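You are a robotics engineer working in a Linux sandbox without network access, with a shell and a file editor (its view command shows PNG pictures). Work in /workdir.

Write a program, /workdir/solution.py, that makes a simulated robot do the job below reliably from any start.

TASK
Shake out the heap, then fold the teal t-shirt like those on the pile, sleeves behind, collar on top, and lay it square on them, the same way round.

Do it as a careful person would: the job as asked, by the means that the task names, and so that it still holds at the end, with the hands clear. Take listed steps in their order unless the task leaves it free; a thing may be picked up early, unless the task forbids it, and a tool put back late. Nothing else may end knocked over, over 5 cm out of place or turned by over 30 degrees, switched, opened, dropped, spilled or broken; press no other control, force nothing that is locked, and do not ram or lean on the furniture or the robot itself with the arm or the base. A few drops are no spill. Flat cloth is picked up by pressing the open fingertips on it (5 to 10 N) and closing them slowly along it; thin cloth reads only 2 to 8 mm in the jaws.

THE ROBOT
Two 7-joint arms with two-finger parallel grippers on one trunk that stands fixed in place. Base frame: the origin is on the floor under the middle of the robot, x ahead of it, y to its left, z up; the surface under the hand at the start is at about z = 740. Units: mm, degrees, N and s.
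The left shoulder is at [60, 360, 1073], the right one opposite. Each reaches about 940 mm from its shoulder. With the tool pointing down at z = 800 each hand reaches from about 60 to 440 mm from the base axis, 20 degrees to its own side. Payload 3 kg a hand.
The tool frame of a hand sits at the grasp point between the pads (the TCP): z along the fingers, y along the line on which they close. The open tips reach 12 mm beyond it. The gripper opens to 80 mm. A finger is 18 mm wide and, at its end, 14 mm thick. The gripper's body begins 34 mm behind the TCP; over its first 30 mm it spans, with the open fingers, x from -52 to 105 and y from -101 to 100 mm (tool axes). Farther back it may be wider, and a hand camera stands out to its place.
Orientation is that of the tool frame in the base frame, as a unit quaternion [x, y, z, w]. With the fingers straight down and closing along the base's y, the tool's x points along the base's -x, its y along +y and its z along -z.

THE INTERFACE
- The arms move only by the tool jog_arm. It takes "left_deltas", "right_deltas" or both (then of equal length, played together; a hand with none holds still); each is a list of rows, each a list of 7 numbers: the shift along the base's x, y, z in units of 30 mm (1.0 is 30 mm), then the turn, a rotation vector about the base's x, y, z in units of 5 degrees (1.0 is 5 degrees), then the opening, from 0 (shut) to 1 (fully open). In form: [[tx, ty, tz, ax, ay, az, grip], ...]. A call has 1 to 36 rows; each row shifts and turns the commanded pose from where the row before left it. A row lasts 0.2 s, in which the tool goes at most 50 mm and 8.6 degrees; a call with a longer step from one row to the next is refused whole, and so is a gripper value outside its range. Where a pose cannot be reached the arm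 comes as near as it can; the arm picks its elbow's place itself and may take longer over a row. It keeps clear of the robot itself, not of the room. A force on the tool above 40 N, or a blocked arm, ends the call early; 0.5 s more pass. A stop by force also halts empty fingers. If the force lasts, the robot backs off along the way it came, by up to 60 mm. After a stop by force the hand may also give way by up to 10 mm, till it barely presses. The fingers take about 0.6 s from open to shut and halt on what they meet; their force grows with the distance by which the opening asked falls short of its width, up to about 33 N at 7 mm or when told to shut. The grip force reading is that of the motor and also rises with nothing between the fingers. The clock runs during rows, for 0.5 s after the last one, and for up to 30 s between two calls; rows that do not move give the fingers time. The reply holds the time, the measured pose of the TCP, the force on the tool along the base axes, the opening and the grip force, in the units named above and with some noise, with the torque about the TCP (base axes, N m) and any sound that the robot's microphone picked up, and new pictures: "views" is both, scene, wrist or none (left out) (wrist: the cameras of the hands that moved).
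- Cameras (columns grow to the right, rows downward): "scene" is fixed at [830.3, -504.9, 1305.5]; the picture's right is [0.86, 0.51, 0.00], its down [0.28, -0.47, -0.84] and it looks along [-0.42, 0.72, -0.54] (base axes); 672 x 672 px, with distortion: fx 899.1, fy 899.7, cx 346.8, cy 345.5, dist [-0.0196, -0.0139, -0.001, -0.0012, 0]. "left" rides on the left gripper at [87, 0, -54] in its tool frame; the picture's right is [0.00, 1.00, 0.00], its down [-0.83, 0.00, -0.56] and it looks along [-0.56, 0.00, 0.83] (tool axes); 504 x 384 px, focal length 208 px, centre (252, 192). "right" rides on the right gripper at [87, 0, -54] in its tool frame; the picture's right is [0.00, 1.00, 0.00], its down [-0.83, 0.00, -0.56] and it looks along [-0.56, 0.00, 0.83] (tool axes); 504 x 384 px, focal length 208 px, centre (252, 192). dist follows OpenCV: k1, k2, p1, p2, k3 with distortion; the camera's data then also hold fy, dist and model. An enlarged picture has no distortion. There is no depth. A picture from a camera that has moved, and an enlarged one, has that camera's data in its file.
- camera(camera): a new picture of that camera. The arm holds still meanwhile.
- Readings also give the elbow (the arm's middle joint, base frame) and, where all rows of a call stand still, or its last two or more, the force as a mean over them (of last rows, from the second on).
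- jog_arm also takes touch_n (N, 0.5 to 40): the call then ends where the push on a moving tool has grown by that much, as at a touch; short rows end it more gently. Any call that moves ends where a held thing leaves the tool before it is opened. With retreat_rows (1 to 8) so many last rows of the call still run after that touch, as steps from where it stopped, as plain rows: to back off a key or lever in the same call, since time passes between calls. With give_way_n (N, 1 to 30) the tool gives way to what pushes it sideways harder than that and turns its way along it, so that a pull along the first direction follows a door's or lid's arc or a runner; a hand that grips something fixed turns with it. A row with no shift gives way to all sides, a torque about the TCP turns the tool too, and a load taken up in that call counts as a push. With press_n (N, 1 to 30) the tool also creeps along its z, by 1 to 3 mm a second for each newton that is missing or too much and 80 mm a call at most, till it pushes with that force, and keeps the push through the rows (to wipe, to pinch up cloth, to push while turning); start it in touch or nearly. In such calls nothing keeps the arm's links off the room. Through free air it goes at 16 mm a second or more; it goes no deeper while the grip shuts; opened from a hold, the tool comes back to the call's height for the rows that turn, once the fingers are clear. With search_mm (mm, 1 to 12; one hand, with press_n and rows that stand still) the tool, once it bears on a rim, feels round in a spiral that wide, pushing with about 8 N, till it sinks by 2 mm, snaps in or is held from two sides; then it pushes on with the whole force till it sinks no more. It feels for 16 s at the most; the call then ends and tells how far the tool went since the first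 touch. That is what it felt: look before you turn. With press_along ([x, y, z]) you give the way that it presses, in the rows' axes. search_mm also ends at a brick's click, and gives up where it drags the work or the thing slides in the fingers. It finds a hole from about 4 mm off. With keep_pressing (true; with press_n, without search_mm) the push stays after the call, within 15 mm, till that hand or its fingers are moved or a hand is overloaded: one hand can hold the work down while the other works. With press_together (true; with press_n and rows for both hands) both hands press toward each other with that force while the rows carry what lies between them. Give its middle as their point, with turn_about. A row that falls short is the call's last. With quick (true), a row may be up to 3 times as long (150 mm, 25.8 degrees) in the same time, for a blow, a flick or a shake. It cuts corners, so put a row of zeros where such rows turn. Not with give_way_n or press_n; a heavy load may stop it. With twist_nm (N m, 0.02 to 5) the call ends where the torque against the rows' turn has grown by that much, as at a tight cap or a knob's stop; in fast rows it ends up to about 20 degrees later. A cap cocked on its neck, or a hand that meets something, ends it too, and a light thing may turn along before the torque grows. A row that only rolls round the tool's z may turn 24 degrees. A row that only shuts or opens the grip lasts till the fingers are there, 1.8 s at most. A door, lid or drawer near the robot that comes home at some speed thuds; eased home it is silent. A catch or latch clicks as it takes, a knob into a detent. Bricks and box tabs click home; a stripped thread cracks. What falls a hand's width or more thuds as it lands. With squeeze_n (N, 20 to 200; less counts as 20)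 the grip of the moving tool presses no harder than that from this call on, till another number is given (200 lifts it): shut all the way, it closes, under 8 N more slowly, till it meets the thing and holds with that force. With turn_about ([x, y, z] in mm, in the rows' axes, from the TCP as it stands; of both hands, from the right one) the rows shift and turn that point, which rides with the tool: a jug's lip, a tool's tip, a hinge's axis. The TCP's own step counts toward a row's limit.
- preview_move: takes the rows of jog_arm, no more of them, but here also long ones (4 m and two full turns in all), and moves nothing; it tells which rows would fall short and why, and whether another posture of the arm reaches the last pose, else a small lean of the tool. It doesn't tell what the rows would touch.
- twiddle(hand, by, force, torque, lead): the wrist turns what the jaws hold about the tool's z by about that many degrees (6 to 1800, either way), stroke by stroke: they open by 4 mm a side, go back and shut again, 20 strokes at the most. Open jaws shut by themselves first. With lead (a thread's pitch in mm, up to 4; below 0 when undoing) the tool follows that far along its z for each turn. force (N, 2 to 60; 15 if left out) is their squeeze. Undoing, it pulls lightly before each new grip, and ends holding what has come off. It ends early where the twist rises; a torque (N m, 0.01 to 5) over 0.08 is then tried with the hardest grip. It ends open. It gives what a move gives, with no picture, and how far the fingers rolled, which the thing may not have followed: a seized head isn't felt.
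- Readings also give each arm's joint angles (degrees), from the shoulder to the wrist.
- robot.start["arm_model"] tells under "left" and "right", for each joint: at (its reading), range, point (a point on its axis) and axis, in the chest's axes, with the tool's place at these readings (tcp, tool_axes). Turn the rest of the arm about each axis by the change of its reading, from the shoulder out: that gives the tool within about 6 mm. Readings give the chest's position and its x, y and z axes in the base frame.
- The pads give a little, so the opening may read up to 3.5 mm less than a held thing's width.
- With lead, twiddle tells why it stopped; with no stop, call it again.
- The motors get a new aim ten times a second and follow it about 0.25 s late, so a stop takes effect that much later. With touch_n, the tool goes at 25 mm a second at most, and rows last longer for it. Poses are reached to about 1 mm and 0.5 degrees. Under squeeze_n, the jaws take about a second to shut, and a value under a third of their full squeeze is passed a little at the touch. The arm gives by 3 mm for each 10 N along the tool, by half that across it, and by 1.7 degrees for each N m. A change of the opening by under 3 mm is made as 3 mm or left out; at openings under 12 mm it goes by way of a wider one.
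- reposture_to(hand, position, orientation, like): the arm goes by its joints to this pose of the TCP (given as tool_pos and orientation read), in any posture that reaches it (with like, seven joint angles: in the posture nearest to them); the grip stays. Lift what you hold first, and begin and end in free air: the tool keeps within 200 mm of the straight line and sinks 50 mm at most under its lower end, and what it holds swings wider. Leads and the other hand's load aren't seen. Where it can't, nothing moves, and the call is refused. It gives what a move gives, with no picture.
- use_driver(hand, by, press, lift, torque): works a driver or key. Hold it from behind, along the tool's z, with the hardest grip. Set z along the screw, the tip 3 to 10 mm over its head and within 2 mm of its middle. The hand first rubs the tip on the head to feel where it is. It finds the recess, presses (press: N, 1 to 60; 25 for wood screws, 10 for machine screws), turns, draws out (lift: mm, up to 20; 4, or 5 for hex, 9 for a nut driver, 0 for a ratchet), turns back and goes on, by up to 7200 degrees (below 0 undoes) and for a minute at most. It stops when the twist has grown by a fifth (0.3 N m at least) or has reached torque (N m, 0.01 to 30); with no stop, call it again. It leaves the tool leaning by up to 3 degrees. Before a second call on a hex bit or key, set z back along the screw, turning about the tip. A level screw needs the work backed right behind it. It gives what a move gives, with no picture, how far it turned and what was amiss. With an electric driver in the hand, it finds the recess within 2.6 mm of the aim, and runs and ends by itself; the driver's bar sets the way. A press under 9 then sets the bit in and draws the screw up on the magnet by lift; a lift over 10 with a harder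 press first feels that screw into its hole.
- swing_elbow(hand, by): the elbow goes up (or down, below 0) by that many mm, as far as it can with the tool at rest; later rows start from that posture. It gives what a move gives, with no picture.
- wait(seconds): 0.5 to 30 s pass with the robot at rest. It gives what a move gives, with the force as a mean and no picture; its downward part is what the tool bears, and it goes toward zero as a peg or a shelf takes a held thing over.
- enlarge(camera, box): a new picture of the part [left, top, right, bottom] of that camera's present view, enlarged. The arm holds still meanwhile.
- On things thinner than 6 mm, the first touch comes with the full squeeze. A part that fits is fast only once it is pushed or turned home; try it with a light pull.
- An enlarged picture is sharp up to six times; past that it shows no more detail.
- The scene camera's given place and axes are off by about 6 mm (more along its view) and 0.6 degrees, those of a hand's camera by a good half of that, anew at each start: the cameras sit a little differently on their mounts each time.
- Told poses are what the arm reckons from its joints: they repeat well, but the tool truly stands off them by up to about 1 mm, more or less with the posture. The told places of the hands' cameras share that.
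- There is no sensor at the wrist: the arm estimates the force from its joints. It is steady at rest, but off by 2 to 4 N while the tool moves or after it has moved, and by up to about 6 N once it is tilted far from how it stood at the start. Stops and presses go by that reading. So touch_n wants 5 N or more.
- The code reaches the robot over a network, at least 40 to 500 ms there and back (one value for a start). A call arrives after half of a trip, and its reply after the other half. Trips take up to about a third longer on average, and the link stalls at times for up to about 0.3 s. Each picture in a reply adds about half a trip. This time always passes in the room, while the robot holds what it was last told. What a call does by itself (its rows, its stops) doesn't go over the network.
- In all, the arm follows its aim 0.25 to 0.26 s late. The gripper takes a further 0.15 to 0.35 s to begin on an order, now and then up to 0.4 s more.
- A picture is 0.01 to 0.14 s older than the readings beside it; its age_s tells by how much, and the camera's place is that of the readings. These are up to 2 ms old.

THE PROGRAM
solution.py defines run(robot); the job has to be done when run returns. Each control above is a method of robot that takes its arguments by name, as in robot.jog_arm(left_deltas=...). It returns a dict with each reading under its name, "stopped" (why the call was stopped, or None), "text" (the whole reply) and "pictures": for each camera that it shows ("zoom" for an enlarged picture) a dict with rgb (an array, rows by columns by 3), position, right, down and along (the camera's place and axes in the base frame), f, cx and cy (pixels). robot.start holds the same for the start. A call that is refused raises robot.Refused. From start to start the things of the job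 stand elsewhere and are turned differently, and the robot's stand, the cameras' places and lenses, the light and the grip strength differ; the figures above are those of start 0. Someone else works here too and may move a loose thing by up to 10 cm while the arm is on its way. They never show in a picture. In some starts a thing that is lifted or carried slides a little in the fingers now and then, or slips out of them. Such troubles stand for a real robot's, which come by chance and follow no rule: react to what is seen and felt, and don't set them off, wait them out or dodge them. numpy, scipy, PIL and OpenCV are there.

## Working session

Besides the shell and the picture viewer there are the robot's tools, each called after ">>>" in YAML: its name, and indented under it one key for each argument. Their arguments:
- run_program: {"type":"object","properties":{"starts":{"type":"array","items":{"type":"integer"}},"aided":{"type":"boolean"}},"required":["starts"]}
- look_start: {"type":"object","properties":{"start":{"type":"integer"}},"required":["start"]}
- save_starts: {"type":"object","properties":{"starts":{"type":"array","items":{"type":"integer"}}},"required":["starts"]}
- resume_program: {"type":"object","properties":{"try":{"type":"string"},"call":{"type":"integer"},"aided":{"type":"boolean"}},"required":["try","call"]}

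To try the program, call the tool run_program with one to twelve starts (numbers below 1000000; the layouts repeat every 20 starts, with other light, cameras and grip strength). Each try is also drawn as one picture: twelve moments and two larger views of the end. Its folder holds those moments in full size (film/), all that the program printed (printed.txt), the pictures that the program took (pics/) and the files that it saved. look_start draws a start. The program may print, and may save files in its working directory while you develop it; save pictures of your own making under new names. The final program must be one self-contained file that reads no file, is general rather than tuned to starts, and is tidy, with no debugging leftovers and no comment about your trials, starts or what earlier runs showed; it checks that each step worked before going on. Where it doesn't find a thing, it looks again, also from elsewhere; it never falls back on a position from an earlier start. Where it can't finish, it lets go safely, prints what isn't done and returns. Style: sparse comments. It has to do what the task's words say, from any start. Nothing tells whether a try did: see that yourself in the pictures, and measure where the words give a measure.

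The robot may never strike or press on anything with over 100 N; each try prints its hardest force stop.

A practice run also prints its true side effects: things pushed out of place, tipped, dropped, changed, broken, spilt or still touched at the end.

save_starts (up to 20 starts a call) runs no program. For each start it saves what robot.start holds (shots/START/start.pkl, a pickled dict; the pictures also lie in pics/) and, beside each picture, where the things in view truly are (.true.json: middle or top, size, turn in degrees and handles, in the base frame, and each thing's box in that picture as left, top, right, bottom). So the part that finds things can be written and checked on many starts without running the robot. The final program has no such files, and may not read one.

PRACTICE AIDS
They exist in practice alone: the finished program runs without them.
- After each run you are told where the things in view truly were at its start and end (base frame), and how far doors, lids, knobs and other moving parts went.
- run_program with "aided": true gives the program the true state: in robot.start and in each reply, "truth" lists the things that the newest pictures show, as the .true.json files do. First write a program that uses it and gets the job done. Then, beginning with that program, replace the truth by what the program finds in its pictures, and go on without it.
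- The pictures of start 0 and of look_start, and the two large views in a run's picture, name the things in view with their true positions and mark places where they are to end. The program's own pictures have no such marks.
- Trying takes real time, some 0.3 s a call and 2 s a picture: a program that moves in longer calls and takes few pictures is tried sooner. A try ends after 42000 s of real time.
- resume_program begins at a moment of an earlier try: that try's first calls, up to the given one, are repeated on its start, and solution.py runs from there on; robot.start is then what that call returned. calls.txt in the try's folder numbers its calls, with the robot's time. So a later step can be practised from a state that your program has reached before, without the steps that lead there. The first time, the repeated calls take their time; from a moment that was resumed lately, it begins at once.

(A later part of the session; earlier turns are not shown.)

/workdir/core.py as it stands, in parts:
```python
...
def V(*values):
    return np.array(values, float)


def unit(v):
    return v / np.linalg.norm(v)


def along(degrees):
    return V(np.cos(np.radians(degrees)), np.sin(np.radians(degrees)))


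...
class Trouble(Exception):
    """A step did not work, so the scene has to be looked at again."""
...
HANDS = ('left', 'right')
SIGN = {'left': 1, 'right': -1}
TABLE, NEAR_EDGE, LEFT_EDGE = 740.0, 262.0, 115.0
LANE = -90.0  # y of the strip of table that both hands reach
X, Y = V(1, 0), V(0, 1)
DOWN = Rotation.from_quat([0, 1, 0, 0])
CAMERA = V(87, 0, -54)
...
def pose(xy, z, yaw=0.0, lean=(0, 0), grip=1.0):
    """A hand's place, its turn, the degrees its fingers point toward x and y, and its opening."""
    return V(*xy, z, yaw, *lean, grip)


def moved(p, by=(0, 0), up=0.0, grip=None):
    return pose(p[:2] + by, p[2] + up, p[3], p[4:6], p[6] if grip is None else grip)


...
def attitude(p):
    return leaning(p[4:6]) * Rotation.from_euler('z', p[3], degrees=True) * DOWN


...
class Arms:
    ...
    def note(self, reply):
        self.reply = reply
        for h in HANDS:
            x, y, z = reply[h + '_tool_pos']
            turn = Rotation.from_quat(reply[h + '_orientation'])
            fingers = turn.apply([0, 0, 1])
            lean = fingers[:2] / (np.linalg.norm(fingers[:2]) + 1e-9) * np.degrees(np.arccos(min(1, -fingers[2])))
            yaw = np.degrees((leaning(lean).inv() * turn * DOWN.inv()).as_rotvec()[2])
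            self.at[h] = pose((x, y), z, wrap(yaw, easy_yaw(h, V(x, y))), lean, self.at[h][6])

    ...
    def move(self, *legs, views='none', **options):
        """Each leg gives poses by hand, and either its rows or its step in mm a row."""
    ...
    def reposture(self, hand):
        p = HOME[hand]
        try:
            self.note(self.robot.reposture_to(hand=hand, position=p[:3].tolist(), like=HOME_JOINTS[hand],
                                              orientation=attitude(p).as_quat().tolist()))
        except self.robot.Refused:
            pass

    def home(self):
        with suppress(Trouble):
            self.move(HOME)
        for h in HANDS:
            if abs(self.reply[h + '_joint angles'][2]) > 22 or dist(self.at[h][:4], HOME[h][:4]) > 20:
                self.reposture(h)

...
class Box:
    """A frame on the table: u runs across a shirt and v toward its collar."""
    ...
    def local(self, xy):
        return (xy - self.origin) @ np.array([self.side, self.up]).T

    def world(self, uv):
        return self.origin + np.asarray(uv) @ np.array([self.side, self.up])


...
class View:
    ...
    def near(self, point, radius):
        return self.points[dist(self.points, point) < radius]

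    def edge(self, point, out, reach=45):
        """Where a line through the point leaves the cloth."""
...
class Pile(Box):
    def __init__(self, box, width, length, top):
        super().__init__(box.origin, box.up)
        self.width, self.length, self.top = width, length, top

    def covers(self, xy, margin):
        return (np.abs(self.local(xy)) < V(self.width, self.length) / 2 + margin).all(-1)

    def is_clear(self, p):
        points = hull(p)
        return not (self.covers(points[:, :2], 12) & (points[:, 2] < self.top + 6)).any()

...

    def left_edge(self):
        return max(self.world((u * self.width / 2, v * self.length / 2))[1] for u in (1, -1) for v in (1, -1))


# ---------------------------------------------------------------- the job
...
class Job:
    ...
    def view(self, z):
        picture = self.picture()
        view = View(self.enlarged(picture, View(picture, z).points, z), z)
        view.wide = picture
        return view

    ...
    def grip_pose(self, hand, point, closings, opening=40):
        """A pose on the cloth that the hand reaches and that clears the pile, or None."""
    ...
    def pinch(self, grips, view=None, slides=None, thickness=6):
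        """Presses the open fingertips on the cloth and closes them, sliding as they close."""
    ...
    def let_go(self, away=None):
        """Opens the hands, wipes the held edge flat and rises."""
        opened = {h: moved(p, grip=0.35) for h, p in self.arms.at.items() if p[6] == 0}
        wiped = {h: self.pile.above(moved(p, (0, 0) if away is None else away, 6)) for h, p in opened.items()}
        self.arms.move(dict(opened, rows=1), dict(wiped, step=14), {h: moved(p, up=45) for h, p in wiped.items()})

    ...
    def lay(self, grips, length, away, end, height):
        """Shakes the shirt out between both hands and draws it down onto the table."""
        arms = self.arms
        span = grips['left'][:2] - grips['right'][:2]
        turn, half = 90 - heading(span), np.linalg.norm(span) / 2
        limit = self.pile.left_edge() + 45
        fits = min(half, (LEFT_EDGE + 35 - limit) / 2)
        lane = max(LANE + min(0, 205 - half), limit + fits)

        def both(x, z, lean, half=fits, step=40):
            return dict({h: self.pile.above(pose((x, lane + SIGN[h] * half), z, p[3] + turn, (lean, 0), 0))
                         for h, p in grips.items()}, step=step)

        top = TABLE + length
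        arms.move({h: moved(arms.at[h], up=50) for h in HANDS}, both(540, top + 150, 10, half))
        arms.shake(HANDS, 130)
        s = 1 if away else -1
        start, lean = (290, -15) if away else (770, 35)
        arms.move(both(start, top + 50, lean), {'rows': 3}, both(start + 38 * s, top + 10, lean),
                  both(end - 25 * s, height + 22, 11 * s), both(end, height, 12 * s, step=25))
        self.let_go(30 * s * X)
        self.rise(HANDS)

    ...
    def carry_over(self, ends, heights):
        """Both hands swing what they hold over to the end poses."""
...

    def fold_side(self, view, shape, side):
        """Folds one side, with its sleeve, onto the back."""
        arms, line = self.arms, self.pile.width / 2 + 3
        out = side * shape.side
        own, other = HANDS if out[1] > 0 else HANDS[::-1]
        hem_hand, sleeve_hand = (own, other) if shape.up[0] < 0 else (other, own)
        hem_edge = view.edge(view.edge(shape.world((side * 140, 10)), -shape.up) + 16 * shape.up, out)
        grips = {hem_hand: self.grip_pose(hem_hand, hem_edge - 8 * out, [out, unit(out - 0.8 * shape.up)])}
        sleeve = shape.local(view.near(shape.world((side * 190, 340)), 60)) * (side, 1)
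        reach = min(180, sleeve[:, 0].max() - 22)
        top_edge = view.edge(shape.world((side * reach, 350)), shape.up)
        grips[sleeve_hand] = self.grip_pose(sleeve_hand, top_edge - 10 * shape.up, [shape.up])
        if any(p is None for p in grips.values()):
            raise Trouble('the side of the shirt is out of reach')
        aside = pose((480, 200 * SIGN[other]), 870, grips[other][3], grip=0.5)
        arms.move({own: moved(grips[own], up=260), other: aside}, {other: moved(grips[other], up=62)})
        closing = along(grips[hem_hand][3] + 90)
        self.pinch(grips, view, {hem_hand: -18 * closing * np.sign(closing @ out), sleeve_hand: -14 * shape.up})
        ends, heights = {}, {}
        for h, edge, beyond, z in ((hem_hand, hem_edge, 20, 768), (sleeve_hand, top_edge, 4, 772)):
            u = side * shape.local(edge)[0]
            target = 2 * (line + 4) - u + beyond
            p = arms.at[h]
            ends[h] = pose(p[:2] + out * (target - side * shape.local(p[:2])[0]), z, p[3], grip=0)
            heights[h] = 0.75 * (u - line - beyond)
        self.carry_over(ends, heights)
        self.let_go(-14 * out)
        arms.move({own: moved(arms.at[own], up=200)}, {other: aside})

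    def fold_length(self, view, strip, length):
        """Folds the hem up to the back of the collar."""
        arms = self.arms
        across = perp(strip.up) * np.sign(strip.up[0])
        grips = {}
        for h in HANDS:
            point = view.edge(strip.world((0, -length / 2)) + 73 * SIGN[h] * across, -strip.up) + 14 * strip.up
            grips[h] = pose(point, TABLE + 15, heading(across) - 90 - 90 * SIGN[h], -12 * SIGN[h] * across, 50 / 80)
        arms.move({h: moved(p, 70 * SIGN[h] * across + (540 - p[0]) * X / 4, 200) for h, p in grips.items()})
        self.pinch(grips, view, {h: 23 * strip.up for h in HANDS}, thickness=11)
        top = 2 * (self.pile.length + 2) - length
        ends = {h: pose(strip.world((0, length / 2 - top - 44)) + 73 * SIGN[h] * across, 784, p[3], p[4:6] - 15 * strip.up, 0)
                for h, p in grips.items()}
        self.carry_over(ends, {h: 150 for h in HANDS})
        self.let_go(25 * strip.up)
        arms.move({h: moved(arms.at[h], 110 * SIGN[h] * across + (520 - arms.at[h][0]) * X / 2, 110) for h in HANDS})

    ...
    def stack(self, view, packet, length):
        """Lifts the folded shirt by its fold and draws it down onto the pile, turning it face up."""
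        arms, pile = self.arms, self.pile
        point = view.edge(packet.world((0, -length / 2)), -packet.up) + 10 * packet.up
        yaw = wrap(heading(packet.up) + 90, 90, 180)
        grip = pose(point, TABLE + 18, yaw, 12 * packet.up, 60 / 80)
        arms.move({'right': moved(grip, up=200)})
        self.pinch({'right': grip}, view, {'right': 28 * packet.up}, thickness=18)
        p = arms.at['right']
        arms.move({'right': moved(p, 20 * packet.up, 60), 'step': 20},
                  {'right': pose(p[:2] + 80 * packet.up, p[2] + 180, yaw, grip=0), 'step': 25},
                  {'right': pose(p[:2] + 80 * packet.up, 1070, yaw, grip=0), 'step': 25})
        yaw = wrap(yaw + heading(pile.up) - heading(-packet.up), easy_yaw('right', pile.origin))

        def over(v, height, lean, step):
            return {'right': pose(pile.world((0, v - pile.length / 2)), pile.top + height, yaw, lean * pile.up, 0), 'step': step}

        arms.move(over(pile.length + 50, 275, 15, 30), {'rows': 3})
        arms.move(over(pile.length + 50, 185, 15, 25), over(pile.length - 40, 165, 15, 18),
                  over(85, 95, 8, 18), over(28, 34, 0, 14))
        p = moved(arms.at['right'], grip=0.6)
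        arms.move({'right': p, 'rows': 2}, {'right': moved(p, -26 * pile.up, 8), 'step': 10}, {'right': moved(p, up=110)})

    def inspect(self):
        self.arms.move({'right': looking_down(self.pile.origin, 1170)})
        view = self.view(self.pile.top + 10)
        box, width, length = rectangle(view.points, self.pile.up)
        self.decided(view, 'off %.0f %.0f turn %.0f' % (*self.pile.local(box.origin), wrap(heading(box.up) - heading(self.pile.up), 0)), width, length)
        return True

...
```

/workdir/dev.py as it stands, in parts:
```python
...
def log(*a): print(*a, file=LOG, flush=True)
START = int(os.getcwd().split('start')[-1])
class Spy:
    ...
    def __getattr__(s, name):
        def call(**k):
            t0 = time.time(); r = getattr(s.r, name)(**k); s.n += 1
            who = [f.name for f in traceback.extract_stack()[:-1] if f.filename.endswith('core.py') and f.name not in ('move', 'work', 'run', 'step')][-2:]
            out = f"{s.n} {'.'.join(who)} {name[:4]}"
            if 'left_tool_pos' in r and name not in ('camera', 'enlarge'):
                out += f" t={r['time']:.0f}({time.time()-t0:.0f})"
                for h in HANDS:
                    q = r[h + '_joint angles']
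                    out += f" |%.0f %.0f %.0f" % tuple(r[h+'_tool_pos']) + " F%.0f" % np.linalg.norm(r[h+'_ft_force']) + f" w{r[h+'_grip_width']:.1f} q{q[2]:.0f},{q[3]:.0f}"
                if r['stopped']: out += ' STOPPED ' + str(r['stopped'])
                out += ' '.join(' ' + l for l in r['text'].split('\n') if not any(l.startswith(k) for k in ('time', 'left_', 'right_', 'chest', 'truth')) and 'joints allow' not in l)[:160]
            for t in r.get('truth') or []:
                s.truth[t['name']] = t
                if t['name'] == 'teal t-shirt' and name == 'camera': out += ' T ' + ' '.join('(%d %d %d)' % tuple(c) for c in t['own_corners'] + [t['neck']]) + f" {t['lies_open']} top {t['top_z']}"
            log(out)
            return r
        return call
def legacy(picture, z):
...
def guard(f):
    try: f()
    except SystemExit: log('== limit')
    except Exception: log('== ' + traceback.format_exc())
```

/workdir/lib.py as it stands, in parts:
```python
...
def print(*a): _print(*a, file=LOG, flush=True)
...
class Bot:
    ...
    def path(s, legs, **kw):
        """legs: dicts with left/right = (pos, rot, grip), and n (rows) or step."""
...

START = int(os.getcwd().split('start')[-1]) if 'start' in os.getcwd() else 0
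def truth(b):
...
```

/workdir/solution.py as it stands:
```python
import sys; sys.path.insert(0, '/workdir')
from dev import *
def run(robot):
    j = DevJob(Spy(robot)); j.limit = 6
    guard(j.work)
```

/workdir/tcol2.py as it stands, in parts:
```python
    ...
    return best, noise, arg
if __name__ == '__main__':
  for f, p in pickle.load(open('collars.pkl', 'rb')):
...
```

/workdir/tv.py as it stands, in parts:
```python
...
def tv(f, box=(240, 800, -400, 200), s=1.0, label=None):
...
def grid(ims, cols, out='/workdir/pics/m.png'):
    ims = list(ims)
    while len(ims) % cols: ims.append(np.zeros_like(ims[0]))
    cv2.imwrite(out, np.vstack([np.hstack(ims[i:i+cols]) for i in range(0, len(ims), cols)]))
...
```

View /workdir/pics/m.png

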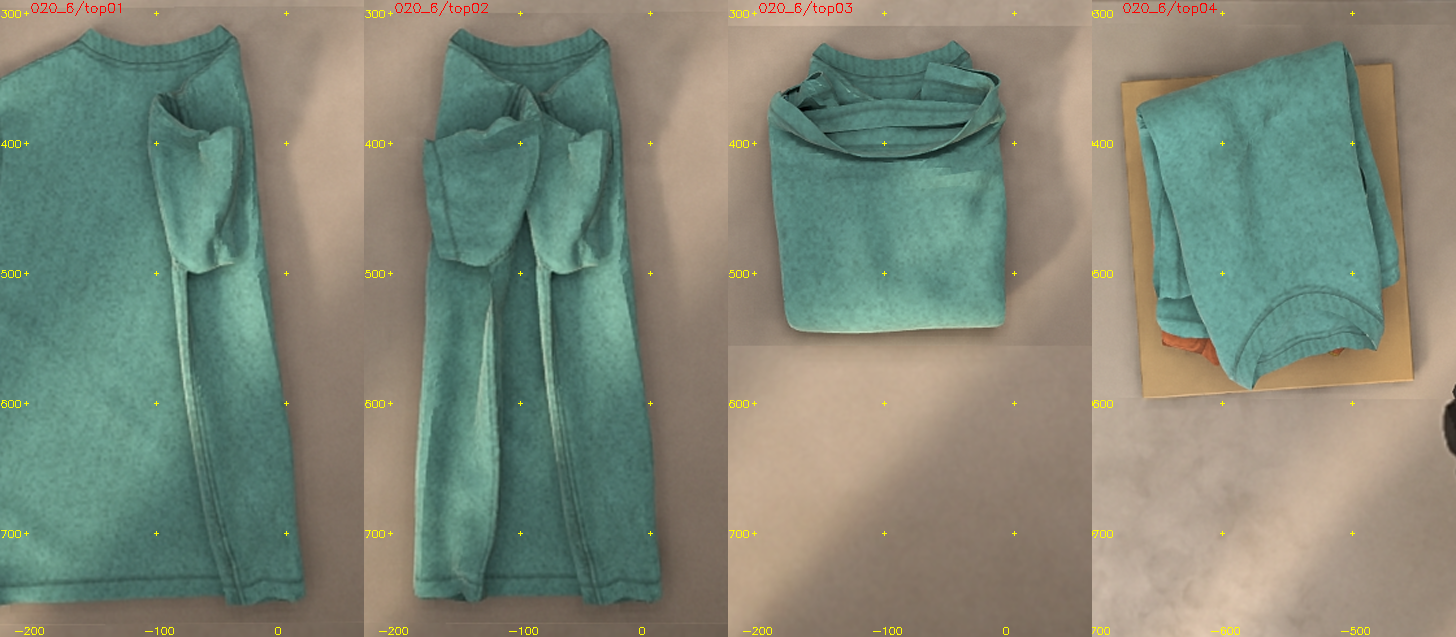

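View /workdir/runs/020_start6/film.png

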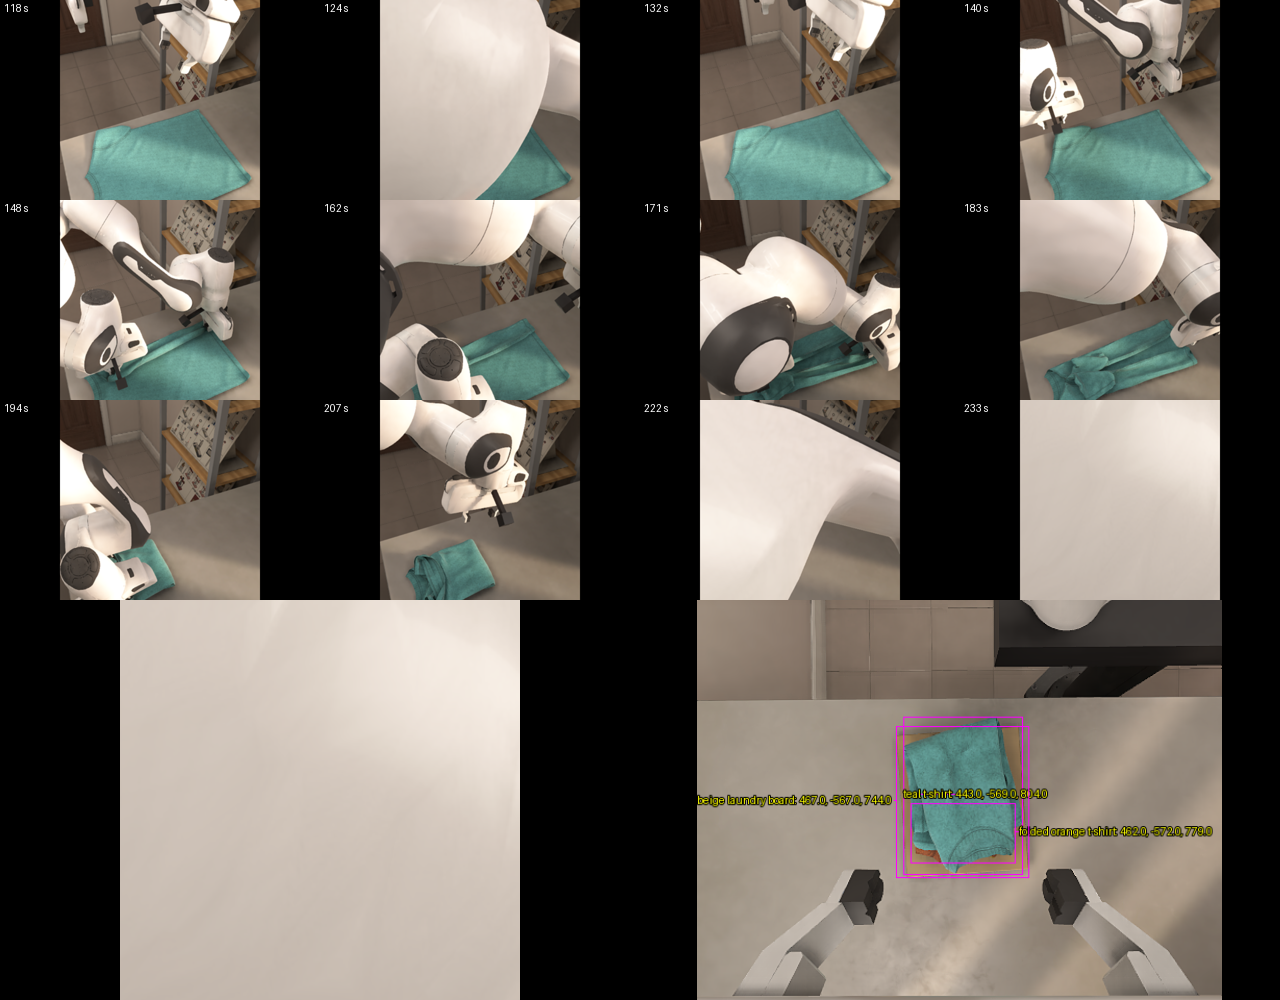

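```bash
cd /workdir && ls runs/016_start6/*.png runs/017_start6/*.png runs/015_start6/*.png; cat runs/016_start6/solution.py | head -50; cat runs/017_start6/solution.py | head -40
```

```text
runs/015_start6/film.png
runs/016_start6/film.png
runs/016_start6/top0.png
runs/016_start6/top1.png
runs/016_start6/top2.png
runs/017_start6/film.png
runs/017_start6/pile.png
runs/017_start6/top0.png
runs/017_start6/top1.png
import sys; sys.path.insert(0, '/workdir')
from lib import *
def run(robot):
    b = Bot(robot)
    home(b)
    yc = -94; F = 92
    for sgn, far, nr, ye, sl in ((1, 'left', 'right', 70, V(400, 104)), (-1, 'right', 'left', -250, V(410, -298))):
        if sgn < 0:
            P = points(biggest(teal(im)))
            ye = P[abs(P[:, 0] - 735) < 4][:, 1].min(); sl = P[np.argmin(P[:, 1])]; print(ye, sl)
        yf = yc + sgn * F
        ph = V(735, ye); d = V(0, -sgn)
        Rh = ori(0, -10); Rs = ori(0)
        b.path([{far: (V(*ph, 1000), Rh, .5), nr: (V(480, -sgn * 200, 1000), Rs, .5)}, {nr: (V(*sl, 900),), far: (V(*ph, 900),)}])
        scoop(b, {far: (ph, d, Rh), nr: (sl, d, Rs)}, views='wrist')
        ph, ps = b.pos[far][:2].copy(), b.pos[nr][:2].copy()
        qh = V(ph[0], 2 * yf - ph[1] - sgn * 5, 768); qs = V(ps[0], 2 * yf - ps[1] - sgn * 5, 775)
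        legs = arc(b, {far: (qh, .8 * abs(ph[1] - yf), tilt(Rh, -sgn * 15, (1, 0, 0))), nr: (qs, .8 * abs(ps[1] - yf), tilt(Rs, -sgn * 15, (1, 0, 0)))})
        b.path(legs, views='wrist', tag='arc')
        b.path([{far: (None, None, .3), nr: (None, None, .3), 'n': 1}, {h: (b.pos[h] + V(0, -sgn * 20, 8),) for h in HANDS}, {h: (b.pos[h] + V(0, -sgn * 30, 120),) for h in HANDS}], views='wrist', tag='rel')
        b.path([{nr: (V(480, -sgn * 200, 1000), ori(), 1), far: (V(*ph, 1000), ori(0, -10), 1)}])
        im = overview(b)
    P = points(biggest(teal(im)))
    x0 = P[:, 0].min()
    E = P[P[:, 0] > P[:, 0].max() - 40]; ym = (E[:, 1].min() + E[:, 1].max()) / 2
    tg = {}
    for h, s in (('left', 1), ('right', -1)):
        y = ym + s * 73; x = P[abs(P[:, 1] - y) < 5][:, 0].max()
        tg[h] = V(x, y), V(-1, 0), tilt(tilt(ori(-s * 90), -s * 12, (1, 0, 0)), -12)
    print(tg)
    b.path([{h: (V(*(tg[h][0] + V(-50, s * 80)), 950), tg[h][2], .5) for h, s in (('left', 1), ('right', -1))}])
    scoop(b, tg, z0=TZ + 26, views='wrist')
    E = P[abs(P[:, 0] - x0 - 60) < 10]; ym = (E[:, 1].min() + E[:, 1].max()) / 2
    legs = arc(b, {h: (V(x0 + 45, ym + s * 73, 782), 150, tilt(tilt(ori(-s * 90), -s * 12, (1, 0, 0)), 15)) for h, s in (('left', 1), ('right', -1))}, 10)
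    b.path(legs, views='both', tag='arc')
    b.path([dict({h: (None, None, .3) for h in HANDS}, n=1), {h: (b.pos[h] + V(-25, 0, 8),) for h in HANDS}, {h: (b.pos[h] + V(-10, 0, 100),) for h in HANDS}], views='wrist', tag='rel')
    b.go(**{h: (V(480, -94 + s * 200, 950),) for h, s in (('left', 1), ('right', -1))})
    overview(b)
import sys; sys.path.insert(0, '/workdir')
from lib import *
def run(robot):
    b = Bot(robot)
    im = overview(b)
    P = points(biggest(teal(im)))
    x0 = P[:, 0].min()
    E = P[P[:, 0] > P[:, 0].max() - 40]; ym = (E[:, 1].min() + E[:, 1].max()) / 2
    tg = {}
    for h, s in (('left', 1), ('right', -1)):
        y = ym + s * 73; x = P[abs(P[:, 1] - y) < 5][:, 0].max()
        tg[h] = V(x - 4, y), V(-1, 0), tilt(ori(-s * 90), -s * 12, (1, 0, 0))
    b.path([{h: (V(*(tg[h][0] + V(-80, s * 80)), 950), tg[h][2], .5) for h, s in (('left', 1), ('right', -1))}])
    scoop(b, tg, opening=50, inside=10, z0=TZ + 26, views='wrist', n=7)
    if min(b.last[h + '_grip_width'] for h in HANDS) < .8: return
    E = P[abs(P[:, 0] - x0 - 60) < 10]; ym = (E[:, 1].min() + E[:, 1].max()) / 2
    legs = arc(b, {h: (V(x0 + 50, ym + s * 73, 782), 150, tilt(tilt(ori(-s * 90), -s * 12, (1, 0, 0)), -15)) for h, s in (('left', 1), ('right', -1))}, 10)
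    b.path(legs[:6], views='both', tag='arc')
    b.path(legs[6:], views='both', tag='arc')
    b.path([dict({h: (None, None, .3) for h in HANDS}, n=1), {h: (b.pos[h] + V(-25, 0, 8),) for h in HANDS}, {h: (b.pos[h] + V(10, 0, 100),) for h in HANDS}], views='wrist', tag='rel')
    b.go(**{h: (V(480, -94 + s * 200, 950),) for h, s in (('left', 1), ('right', -1))})
    overview(b)
    b.go(right=(*campose((460, -560, 1150), (.05, 0, -1)), 1))
    r = b.r.camera(camera='right'); print([t for t in r['truth'] if 'fold' in t['name']])
    save('pile', topview(r['pictures']['right'], 789))
    home(b)
```

```bash
cd /workdir && python3 - <<'EOF'
from tv import *
a=[tv('runs/016_start6/top0.png',(290,780,-220,60),1.3),tv('runs/016_start6/top1.png',(290,780,-220,60),1.3),tv('runs/017_start6/top1.png',(290,780,-220,60),1.3),tv('runs/018_start6/pile.png',(290,780,-700,-420),1.3)]
grid(a,4)
EOF
```

```text
(no output)
```

View /workdir/pics/m.png

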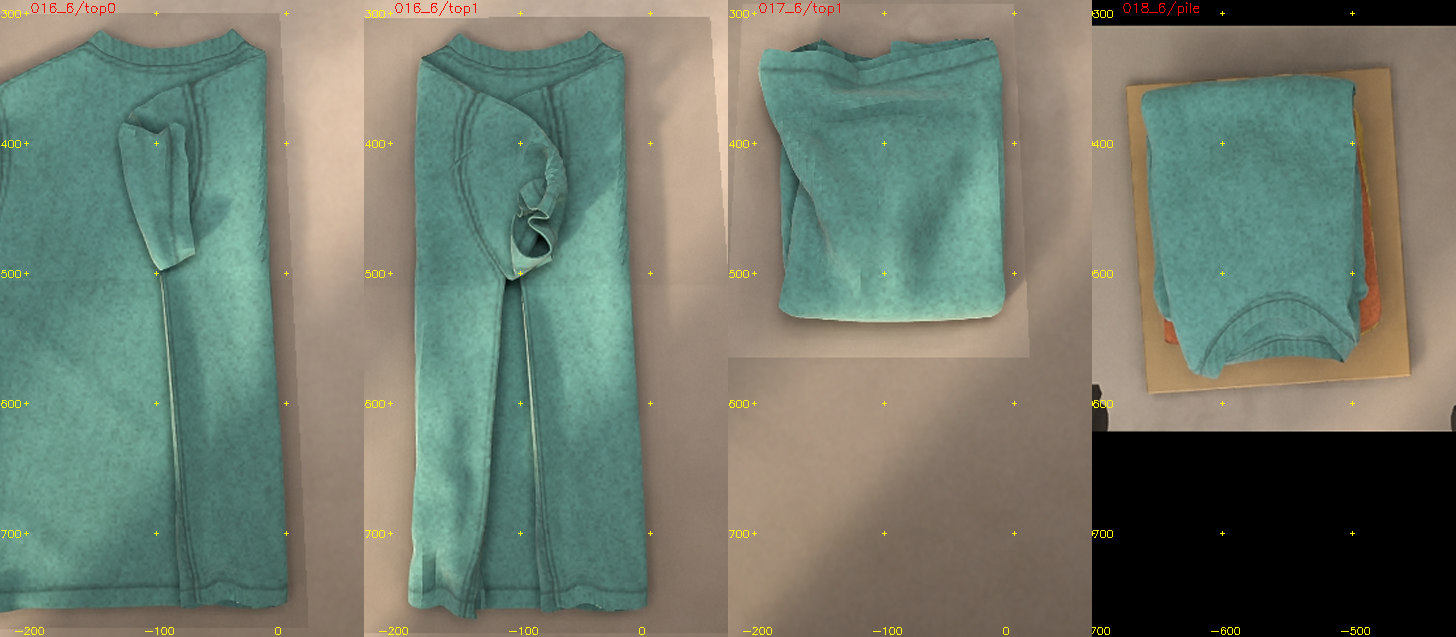

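```bash
cd /workdir && python3 - <<'EOF'
import json,glob,pickle,numpy as np
from core import *
P={}
for s in range(20):
    for f in glob.glob(f'shots/{s}/pics/*.true.json')+glob.glob(f'runs/*_start{s}/pics/*.true.json'):
        t=json.load(open(f)); t=t if isinstance(t,list) else t.get('things',t)
        for x in t:
            if x['name'].startswith('folded orange'): P[s]=(x['centre'],x['yaw']+90)
import re
for s in range(12):
    l=[l for l in open(f'runs/019_start{s}/log.txt') if l.startswith('== pile')][0]
    m=re.search(r'\(\[(.*?)\], (.*?)\)',l)
    if m: P[s]=([float(v) for v in m.group(1).split(',')],float(m.group(2)))
pickle.dump(P,open('piles.pkl','wb'))
for s in sorted(P):
    c,a=P[s]; pile=Pile(Box(V(*c[:2]),along(a)),189,229,789)
    def ymin(x,yaw):
        for y in range(-450,0,2):
            if all(pile.is_clear(pose((x,yy),753,yaw)) for yy in (y,y+20,y+40,y+60,y+80)): return y
    print(s,c[:2],a,'edge %.0f'%pile.left_edge(),'closing y: x=410',ymin(410,0),ymin(410,180),' x=320',ymin(320,0),ymin(320,180),' x=660',ymin(660,0),ymin(660,180),' closing x at 400',ymin(400,90),ymin(400,-90))
EOF
```

```text
0 [461.0, -568.0] 16.0 edge -446 closing y: x=410 -354 -362  x=320 -380 -388  x=660 -410 -450  closing x at 400 -362 -394
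1 [453.0, -556.0] 8.0 edge -446 closing y: x=410 -346 -350  x=320 -358 -362  x=660 -408 -450  closing x at 400 -346 -388
2 [464.0, -533.0] -14.0 edge -414 closing y: x=410 -300 -310  x=320 -298 -348  x=660 -420 -440  closing x at 400 -296 -350
3 [427.0, -494.0] -3.0 edge -394 closing y: x=410 -282 -284  x=320 -280 -282  x=660 -368 -450  closing x at 400 -278 -328
4 [446.0, -605.0] -15.0 edge -484 closing y: x=410 -374 -372  x=320 -372 -370  x=660 -450 -450  closing x at 400 -370 -418
5 [468.0, -445.0] -5.0 edge -341 closing y: x=410 -228 -228  x=320 -228 -228  x=660 -320 -450  closing x at 400 -224 -276
6 [462.0, -572.0] 5.0 edge -468 closing y: x=410 -364 -366  x=320 -370 -374  x=660 -430 -450  closing x at 400 -362 -408
7 [463.0, -486.0] -23.0 edge -354 closing y: x=410 -246 -248  x=320 -274 -314  x=660 -384 -332  closing x at 400 -238 -290
8 [447.0, -603.0] 7.0 edge -495 closing y: x=410 -392 -396  x=320 -402 -406  x=660 -450 -450  closing x at 400 -392 -436
9 [467.0, -484.0] -11.0 edge -369 closing y: x=410 -256 -264  x=320 -256 -298  x=660 -366 -302  closing x at 400 -252 -306
10 [436.0, -574.0] -2.0 edge -476 closing y: x=410 -364 -364  x=320 -362 -364  x=660 -446 -450  closing x at 400 -360 -410
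11 [454.0, -549.0] 23.0 edge -417 closing y: x=410 -328 -338  x=320 -366 -376  x=660 -438 -450  closing x at 400 -340 -362
12 [434.0, -533.0] 2.0 edge -435 closing y: x=410 -324 -326  x=320 -326 -330  x=660 -396 -450  closing x at 400 -320 -372
13 [487.0, -576.0] 1.0 edge -480 closing y: x=410 -368 -370  x=320 -370 -444  x=660 -442 -368  closing x at 400 -364 -416
15 [485.0, -522.0] -15.0 edge -401 closing y: x=410 -290 -292  x=320 -352 -362  x=660 -348 -344  closing x at 400 -282 -336
16 [454.0, -467.0] -1.0 edge -371 closing y: x=410 -258 -258  x=320 -258 -258  x=660 -336 -450  closing x at 400 -254 -306
18 [483.0, -612.0] -22.0 edge -481 closing y: x=410 -366 -368  x=320 -448 -448  x=660 -450 -448  closing x at 400 -368 -418
```

```bash
cd /workdir && python3 - <<'EOF'
s=open('core.py').read()
i=s.index("    def fold_side(self"); j=s.index("    def fold_length(")
s=s[:i]+'''    def sleeve_hold(self, hand, view, shape, side):
        """A grip near the end of a sleeve, its slide while closing, and how far short of its mirror image to stop."""
        out = side * shape.side
        sleeve = shape.local(view.near(shape.world((side * 200, 320)), 90)) * (side, 1)
        end = sleeve[:, 0].max()
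        room = (LEFT_EDGE - 8 - shape.world((0, 320))[1]) / max(out[1], 0.01)
        reach = min(end - 10, 205, room)
        point = shape.world((side * reach, np.percentile(sleeve[np.abs(sleeve[:, 0] - reach) < 3, 1], 65)))
        grip = self.grip_pose(hand, point, [out])
        if grip is not None:
            return grip, -14 * out, reach, 41
        reach = min(end - 14, 205, room)
        point = view.edge(shape.world((side * reach, 330)), shape.up) - 12 * shape.up
        return self.grip_pose(hand, point, [shape.up]), -12 * shape.up, reach, 68

    def fold_side(self, view, shape, side):
        """Folds one side, with its sleeve, onto the back; the hem end comes out narrower, to lie hidden."""
        arms, half = self.arms, self.pile.width / 2
        out = side * shape.side
        own, other = HANDS if out[1] > 0 else HANDS[::-1]
        hem_hand, sleeve_hand = (own, other) if shape.up[0] < 0 else (other, own)
        corner = view.edge(view.edge(shape.world((side * 140, 10)), -shape.up) + 16 * shape.up, out) - 8 * out
        grip, slide, reach, short = self.sleeve_hold(sleeve_hand, view, shape, side)
        grips = {hem_hand: self.grip_pose(hem_hand, corner, [out, unit(out - 0.8 * shape.up)]), sleeve_hand: grip}
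        if any(p is None for p in grips.values()):
            raise Trouble('the side of the shirt is out of reach')
        aside = pose((480, 200 * SIGN[other]), 870, grips[other][3], grip=0.5)
        arms.move({own: moved(grips[own], up=260), other: aside}, {other: moved(grips[other], up=62)})
        closing = along(grips[hem_hand][3] + 90)
        self.pinch(grips, view, {hem_hand: -18 * closing * np.sign(closing @ out), sleeve_hand: slide})
        ends, heights = {}, {}
        for h, u, line, short, z in ((hem_hand, side * shape.local(corner)[0], half - 1, 20, 768),
                                     (sleeve_hand, reach, half + 8, short, 774)):
            p = arms.at[h]
            ends[h] = pose(p[:2] + out * (2 * line - u + short - side * shape.local(p[:2])[0]), z, p[3], grip=0)
            heights[h] = 0.75 * (u - line - 14)
        self.carry_over(ends, heights)
        self.let_go(-14 * out)
        arms.move({own: moved(arms.at[own], up=200)}, {other: aside})

'''+s[j:]
s=s.replace("LANE = -90.0  # y of the strip of table that both hands reach\n","")
s=s.replace("""        self.width, self.length, self.top = width, length, top
""","""        self.width, self.length, self.top = width, length, top
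        self.left_edge = max(self.world((u * width / 2, v * length / 2))[1] for u in (1, -1) for v in (1, -1))
        self.lane = np.clip(self.left_edge + 290, -100, -72)  # y of the free strip of table that both hands reach
""")
s=s.replace('''
    def left_edge(self):
        return max(self.world((u * self.width / 2, v * self.length / 2))[1] for u in (1, -1) for v in (1, -1))
''','')
s=s.replace("self.pile.left_edge()","self.pile.left_edge").replace("LANE","self.pile.lane")
s=s.replace("""        arms.move(over(pile.length + 50, 275, 15, 30), {'rows': 3})
        arms.move(over(pile.length + 50, 185, 15, 25), over(pile.length - 40, 165, 15, 18),
                  over(85, 95, 8, 18), over(28, 34, 0, 14))
""","""        self.drape(over)
""")
s=s.replace("""    def inspect(self):""","""    def drape(self, over):
        arms, pile = self.arms, self.pile
        arms.move(over(pile.length + 50, 275, 15, 30), {'rows': 6})
        arms.move(over(pile.length + 50, 185, 15, 25), over(pile.length - 40, 165, 15, 18))
        arms.move(over(85, 95, 8, 18), over(28, 34, 0, 14))

    def inspect(self):""")
open('core.py','w').write(s)
d=open('dev.py').read()
d=d.replace("""            log(out)
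""","""            log(out)
            if name == 'jog_arm' and who and who[-1] in ('stack', 'drape') and 'truth' in r: s.camera(camera='right')
""")
d=d.replace("START = int(os.getcwd().split('start')[-1])","START = int(os.getcwd().split('start')[-1]) if 'start' in os.getcwd() else 0")
open('dev.py','w').write(d)
EOF
cat > mock.py <<'EOF'
"""Offline stand-in: integrates the rows, shows stored top views (advancing one per stage)."""
import sys, os, numpy as np, cv2
os.makedirs('/tmp/mock', exist_ok=True); os.chdir('/tmp/mock'); sys.path.insert(0, '/workdir')
from dev import *
class Fake:
    class Refused(Exception): pass
    def __init__(s, tops):
        s.tops = tops; s.k = 0; s.t = 0
        s.p = {'left': V(519, 229, 1054), 'right': V(537, -195, 1075)}; s.R = {h: DOWN for h in HANDS}; s.g = {h: 1 for h in HANDS}
        s.start = s.reply([])
    def pic(s, h):
        R = s.R[h]; pic = dict(position=s.p[h] + R.apply(CAMERA), right=R.apply([0, 1, 0]), down=R.apply([-.83, 0, -.56]), along=R.apply([-.56, 0, .83]), f=208, cx=252, cy=192)
        v, u = np.mgrid[:384, :504]; ray = pic['along'] + ((u - 252) / 208)[..., None] * pic['right'] + ((v - 192) / 208)[..., None] * pic['down']
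        P = pic['position'] + ray * ((744 - pic['position'][2]) / np.minimum(ray[..., 2:], -.01))
        im = cv2.imread(s.tops[min(s.k, len(s.tops) - 1)])[..., ::-1]
        pic['rgb'] = cv2.remap(im, (P[..., 1] + 800).astype('f'), (P[..., 0] - 200).astype('f'), cv2.INTER_LINEAR)
        if h == 'left' and s.p['right'][2] > 1250: pic['rgb'][:] = 90; pic['rgb'][0:300, 230:270] = (60, 150, 140)
        return pic
    def reply(s, cams):
        r = dict(time=s.t, stopped=None, text='', pictures={h: s.pic(h) for h in cams})
        for h in HANDS: r.update({h + '_tool_pos': s.p[h].copy(), h + '_orientation': s.R[h].as_quat(), h + '_grip_width': max(3, 80 * s.g[h]), h + '_joint angles': [0] * 7, h + '_ft_force': [0] * 3})
        return r
    def jog_arm(s, views='none', quick=False, **k):
        for h in HANDS:
            rows = k.get(h + '_deltas', []); assert len(rows) <= 36
            for row in rows:
                assert np.linalg.norm(row[:3]) * 30 <= (150 if quick else 50) and np.linalg.norm(row[3:6]) * 5 <= 8.6, row
                s.p[h] = s.p[h] + 30 * V(*row[:3]); s.R[h] = Rotation.from_rotvec(np.radians(5 * V(*row[3:6]))) * s.R[h]; s.g[h] = row[6]
            if rows: n = len(rows)
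        s.t += .2 * n + .7
        return s.reply([h for h in HANDS if h + '_deltas' in k] if views != 'none' else [])
    def camera(s, camera): return s.reply([camera])
    def enlarge(s, camera, box):
        r = s.reply([camera]); r['pictures']['zoom'] = r['pictures'][camera]; return r
    def reposture_to(s, hand, position, orientation, like): s.p[hand] = V(*position); s.R[hand] = Rotation.from_quat(orientation); return s.reply([])
if __name__ == '__main__':
    f = Fake(sys.argv[1:])
    class J(DevJob):
        def step(s):
            try: return super().step()
            finally: f.k += 1
    j = J(Spy(f)); j.limit = len(f.tops); j.pile = Pile(Box(V(462, -572), along(5)), 189, 229, 789)
    guard(j.work); os.system("grep -A12 '^== Trace' log.txt; grep '^==' log.txt; tail -1 log.txt")
EOF
python3 mock.py $PWD/runs/020_start6/top0{0,1,2,3,4}.png; ls runs/013_start6/*.png; python3 mock.py $PWD/runs/013_start6/top*.png
```

```text
== top00 area 143 fit 0.029 o=751,-90 up=-179 fold 90 -280 True True True
== front False
== top01 area 104 fit 0.027 o=747,-83 up=-178 fold -174 -97
== top02 area 68 163.1 429.5
== top03 area 68 fit 0.110 o=321,-30 up=5 fold 0 0 False False False
== TROUBLE the shirt does not hang from the hand
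== top04 area 35 fit inf o=-220,0 up=0 fold 90 -280 False False False
== TROUBLE the shirt does not hang from the hand
== top05 area 38 fit inf o=-220,0 up=0 fold 90 -280 False False False
== TROUBLE the shirt is out of reach
== limit
== limit
runs/013_start6/film.png
runs/013_start6/tip0.png
runs/013_start6/top0.png
runs/013_start6/top1.png
runs/013_start6/top2.png
runs/013_start6/top3.png
== top00 area 29 fit inf o=-220,0 up=0 fold 90 -280 False False False
== TROUBLE the shirt does not hang from the hand
== top01 area 103 fit 0.053 o=243,33 up=-37 fold 131 99 False False True
== top02 area 107 fit 0.031 o=614,-95 up=179 fold -88 -313 False True True
== front True
== top03 area 143 fit 0.030 o=751,-90 up=-179 fold 90 -280 True True True
== front False
== limit
== limit
```

```bash
cd /workdir && python3 mock.py $PWD/runs/013_start6/top0.png >/dev/null; cut -c1-150 /tmp/mock/log.txt | tail -14; python3 - <<'EOF'
from core import *
p=pose((520, 290), 915, -90, (0, -42)); R=attitude(p); print(p[:3]+R.apply(CAMERA), R.apply([-.56,0,.83]), R.apply([-.83,0,-.56]))
EOF
grep -n "def hang" -A14 lib.py | head -40; grep -n "watch\|campose" runs/013_start6/solution.py
```

```text
5 hang.pinch jog_ t=6(0) |520 290 915 F0 w80.0 q0,0 |432 -55 880 F0 w40.0 q0,0 
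6 hang.pinch jog_ t=8(0) |520 290 915 F0 w80.0 q0,0 |432 -55 773 F0 w40.0 q0,0 
7 hang.pinch jog_ t=10(0) |520 290 915 F0 w80.0 q0,0 |432 -55 773 F0 w40.0 q0,0 
8 hang.pinch jog_ t=12(0) |520 290 915 F0 w80.0 q0,0 |429 -51 773 F0 w3.0 q0,0 
9 hang.rise jog_ t=14(0) |520 290 915 F0 w80.0 q0,0 |429 -51 913 F0 w3.0 q0,0 
10 shake_out.hang jog_ t=17(0) |520 290 915 F0 w80.0 q0,0 |520 -70 1290 F0 w3.0 q0,0 
11 hang.shake jog_ t=19(0) |520 290 915 F0 w80.0 q0,0 |520 -70 1290 F0 w3.0 q0,0 
12 shake_out.hang jog_ t=20(0) |520 290 915 F0 w80.0 q0,0 |520 -70 1290 F0 w3.0 q0,0 
== TROUBLE the shirt does not hang from the hand
13 put_down jog_ t=24(0) |520 290 915 F0 w80.0 q0,0 |440 -100 840 F0 w3.0 q0,0 
14 put_down jog_ t=24(0) |520 290 915 F0 w80.0 q0,0 |440 -100 840 F0 w40.0 q0,0 
15 put_down.rise jog_ t=26(0) |520 290 1045 F0 w80.0 q0,0 |440 -100 840 F0 w40.0 q0,0 
16 put_down.rise jog_ t=27(0) |520 290 1045 F0 w80.0 q0,0 |440 -100 970 F0 w40.0 q0,0 
== limit
[520.         390.78665256 896.91545782] [ 6.27276009e-17 -9.71539506e-01 -2.42097066e-01] [ 1.92346139e-16 -2.42097066e-01  9.71539506e-01]
31:    b.path([dict(right=(V(450 + dx, -20, TZ + L + 15),)), dict(right=(V(450 + dx, -250, TZ + L - 170), ori()), left=(*campose((450, 40, 1080), (0, -.15, -1)), .5), step=35)], tag='tiplay')
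```

```bash
cd /workdir && sed -i "s/pic\['rgb'\]\[0:300, 230:270\]/pic['rgb'][225:384, 230:270]/" mock.py && python3 mock.py $PWD/runs/013_start6/top0.png; cut -c1-150 /tmp/mock/log.txt | tail -16; sed -n 1,45p runs/013_start6/solution.py | cut -c1-260
```

```text
== top00 area 29 fit inf o=-220,0 up=0 fold 90 -280 False False False
== hang [474. -70. 855.]
== limit
== limit
9 hang.rise jog_ t=14(0) |520 290 915 F0 w80.0 q0,0 |429 -51 913 F0 w3.0 q0,0 
10 shake_out.hang jog_ t=17(0) |520 290 915 F0 w80.0 q0,0 |520 -70 1290 F0 w3.0 q0,0 
11 hang.shake jog_ t=19(0) |520 290 915 F0 w80.0 q0,0 |520 -70 1290 F0 w3.0 q0,0 
12 shake_out.hang jog_ t=20(0) |520 290 915 F0 w80.0 q0,0 |520 -70 1290 F0 w3.0 q0,0 
== hang [474. -70. 855.]
13 spread.shake_out jog_ t=23(0) |500 20 1020 F0 w40.0 q0,0 |526 -245 1005 F0 w3.0 q0,0 
14 shake_out.pinch jog_ t=25(0) |432 -55 880 F0 w40.0 q0,0 |526 -245 1005 F0 w3.0 q0,0 
15 shake_out.pinch jog_ t=26(0) |432 -55 761 F0 w40.0 q0,0 |526 -245 1005 F0 w3.0 q0,0 
16 shake_out.pinch jog_ t=28(0) |432 -55 761 F0 w40.0 q0,0 |526 -245 1005 F0 w3.0 q0,0 
17 shake_out.pinch jog_ t=30(0) |432 -59 761 F0 w3.0 q0,0 |526 -245 1005 F0 w3.0 q0,0 
18 shake_out.lay jog_ t=33(0) |540 105 1140 F0 w3.0 q0,0 |540 -305 1140 F0 w3.0 q0,0 
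19 lay.shake jog_ t=34(0) |540 105 1140 F0 w3.0 q0,0 |540 -305 1140 F0 w3.0 q0,0 
20 shake_out.lay jog_ t=40(0) |385 105 785 F0 w3.0 q0,0 |385 -305 785 F0 w3.0 q0,0 
21 lay.let_go jog_ t=42(0) |355 105 836 F0 w28.0 q0,0 |355 -305 836 F0 w28.0 q0,0 
22 lay.rise jog_ t=43(0) |363 98 946 F0 w28.0 q0,0 |443 -289 946 F0 w28.0 q0,0 
== limit
import sys; sys.path.insert(0, '/workdir')
from lib import *
rng = np.random.default_rng(START)
YC = -95
def side_view(b, z):
    R = look((0, -1, -0.15))
    return (V(450, 390, z) - R.apply(CAM), R, 1)
def diagonal(b):
    im = overview(b)
    P = points(biggest(teal(im))); c = P.mean(0)
    if START % 3 == 0: tip = P[np.argmax(np.linalg.norm(P - c, axis=1))]
    else:
        a = rng.uniform(0, 6.28); tip = P[np.argmax((P - c) @ V(np.cos(a), np.sin(a)))]
    for k in range(4):
        q = P[np.linalg.norm(P - tip, axis=1) < 30].mean(0)
        a = near(heading(tip - c) + 90, 20)
        b.go(right=(V(*q, 950), ori(a), .5), left=side_view(b, 920))
        grab(b, {'right': (q, ori(a))})
        b.path([dict(right=(V(*q, 900),)), dict(right=(V(450, -30, 1290), ori(0, -15)))], tag='lift')
        shake(b, ['right'], 140, 2)
        pic = b.cam('left')
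        m = biggest(teal(pic['rgb'])); v, u = np.nonzero(m)
        d = ray(pic, u, v); W = pic['position'] + d * ((-30 - pic['position'][1]) / d[:, 1])[:, None]
        low = W[np.argmin(W[:, 2])]; L = 1290 - low[2]
        print('hang', L, low)
        dx = 450 - low[0]
        if L > 410 or k == 3: break
        b.path([dict(right=(V(450 + dx, 20, TZ + L + 20),)), dict(right=(V(450 + dx, 20 - L * .85, TZ + 80), ori()), step=40), dict(right=(None, None, 1), n=1), dict(right=(V(450 + dx, 20 - L * .85, TZ + 200),))], tag='drop')
        im = overview(b)
        P = points(biggest(teal(im))); c = P.mean(0); tip = P[np.argmax(P[:, 1])]
    b.path([dict(right=(V(450 + dx, -20, TZ + L + 15),)), dict(right=(V(450 + dx, -250, TZ + L - 170), ori()), left=(*campose((450, 40, 1080), (0, -.15, -1)), .5), step=35)], tag='tiplay')
    im = topview(b.cam('left')); save(f'tip{k}', im)
    P = points(biggest(teal(im))); tip = P[np.argmax(P[:, 1])]
    q = P[np.linalg.norm(P - tip, axis=1) < 30].mean(0)
    grab(b, {'left': (q, ori())})
    w = (L - 25) / 2
    def both(x, z, t, g=None, **k): return dict(left=(V(x, YC - 15 + w, z), ori(0, t), g), right=(V(x, YC - 15 - w, z), ori(0, t), g), **k)
    b.path([dict(left=(V(*q, 830),)), both(560, 1100, -15)], tag='stretch')
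    shake(b, HANDS, 120, 2)
    b.path([both(700, 1070, -20), both(700, 1070, -20, n=2), both(660, 1040, -20, step=35), both(375, 770, 0, step=40), both(375, 770, 0, .6, n=1), both(385, 900, 0, 1)], tag='lay')

def hold_lay(b, pl, pr, Rl, Rr, length, away, slack=0, opening=.5, step=40):
    b.go(left=(V(*pl, 950), Rl, opening), right=(V(*pr, 950), Rr, opening))
    grab(b, {'left': (pl, Rl), 'right': (pr, Rr)}, opening, views='wrist')
    turn = Rot.from_euler('z', 90 - heading(pl - pr), degrees=True)
```

```bash
cd /workdir && cat > solution.py <<'EOF'
import sys; sys.path.insert(0, '/workdir')
from dev import *
class J(DevJob):
    def drape(s, over):
        a, L = s.arms, s.pile.length
        log('== variant', START % 3)
        if START % 3 == 0: return super().drape(over)
        if START % 3 == 1:
            a.move(over(L - 10, 275, 0, 30), {'rows': 6})
            a.move(over(L - 20, 235, 0, 20), over(135, 140, 0, 25))
            a.move(over(28, 34, 0, 20))
        else:
            a.move(over(L + 110, 275, 15, 30), {'rows': 6})
            a.move(over(L + 110, 200, 15, 25), over(L + 10, 110, 15, 20))
            a.move(over(L - 60, 70, 12, 20), over(28, 40, 5, 20))
def run(robot):
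    j = J(Spy(robot)); j.limit = 11
    guard(j.work)
EOF
```

```text
(no output)
```

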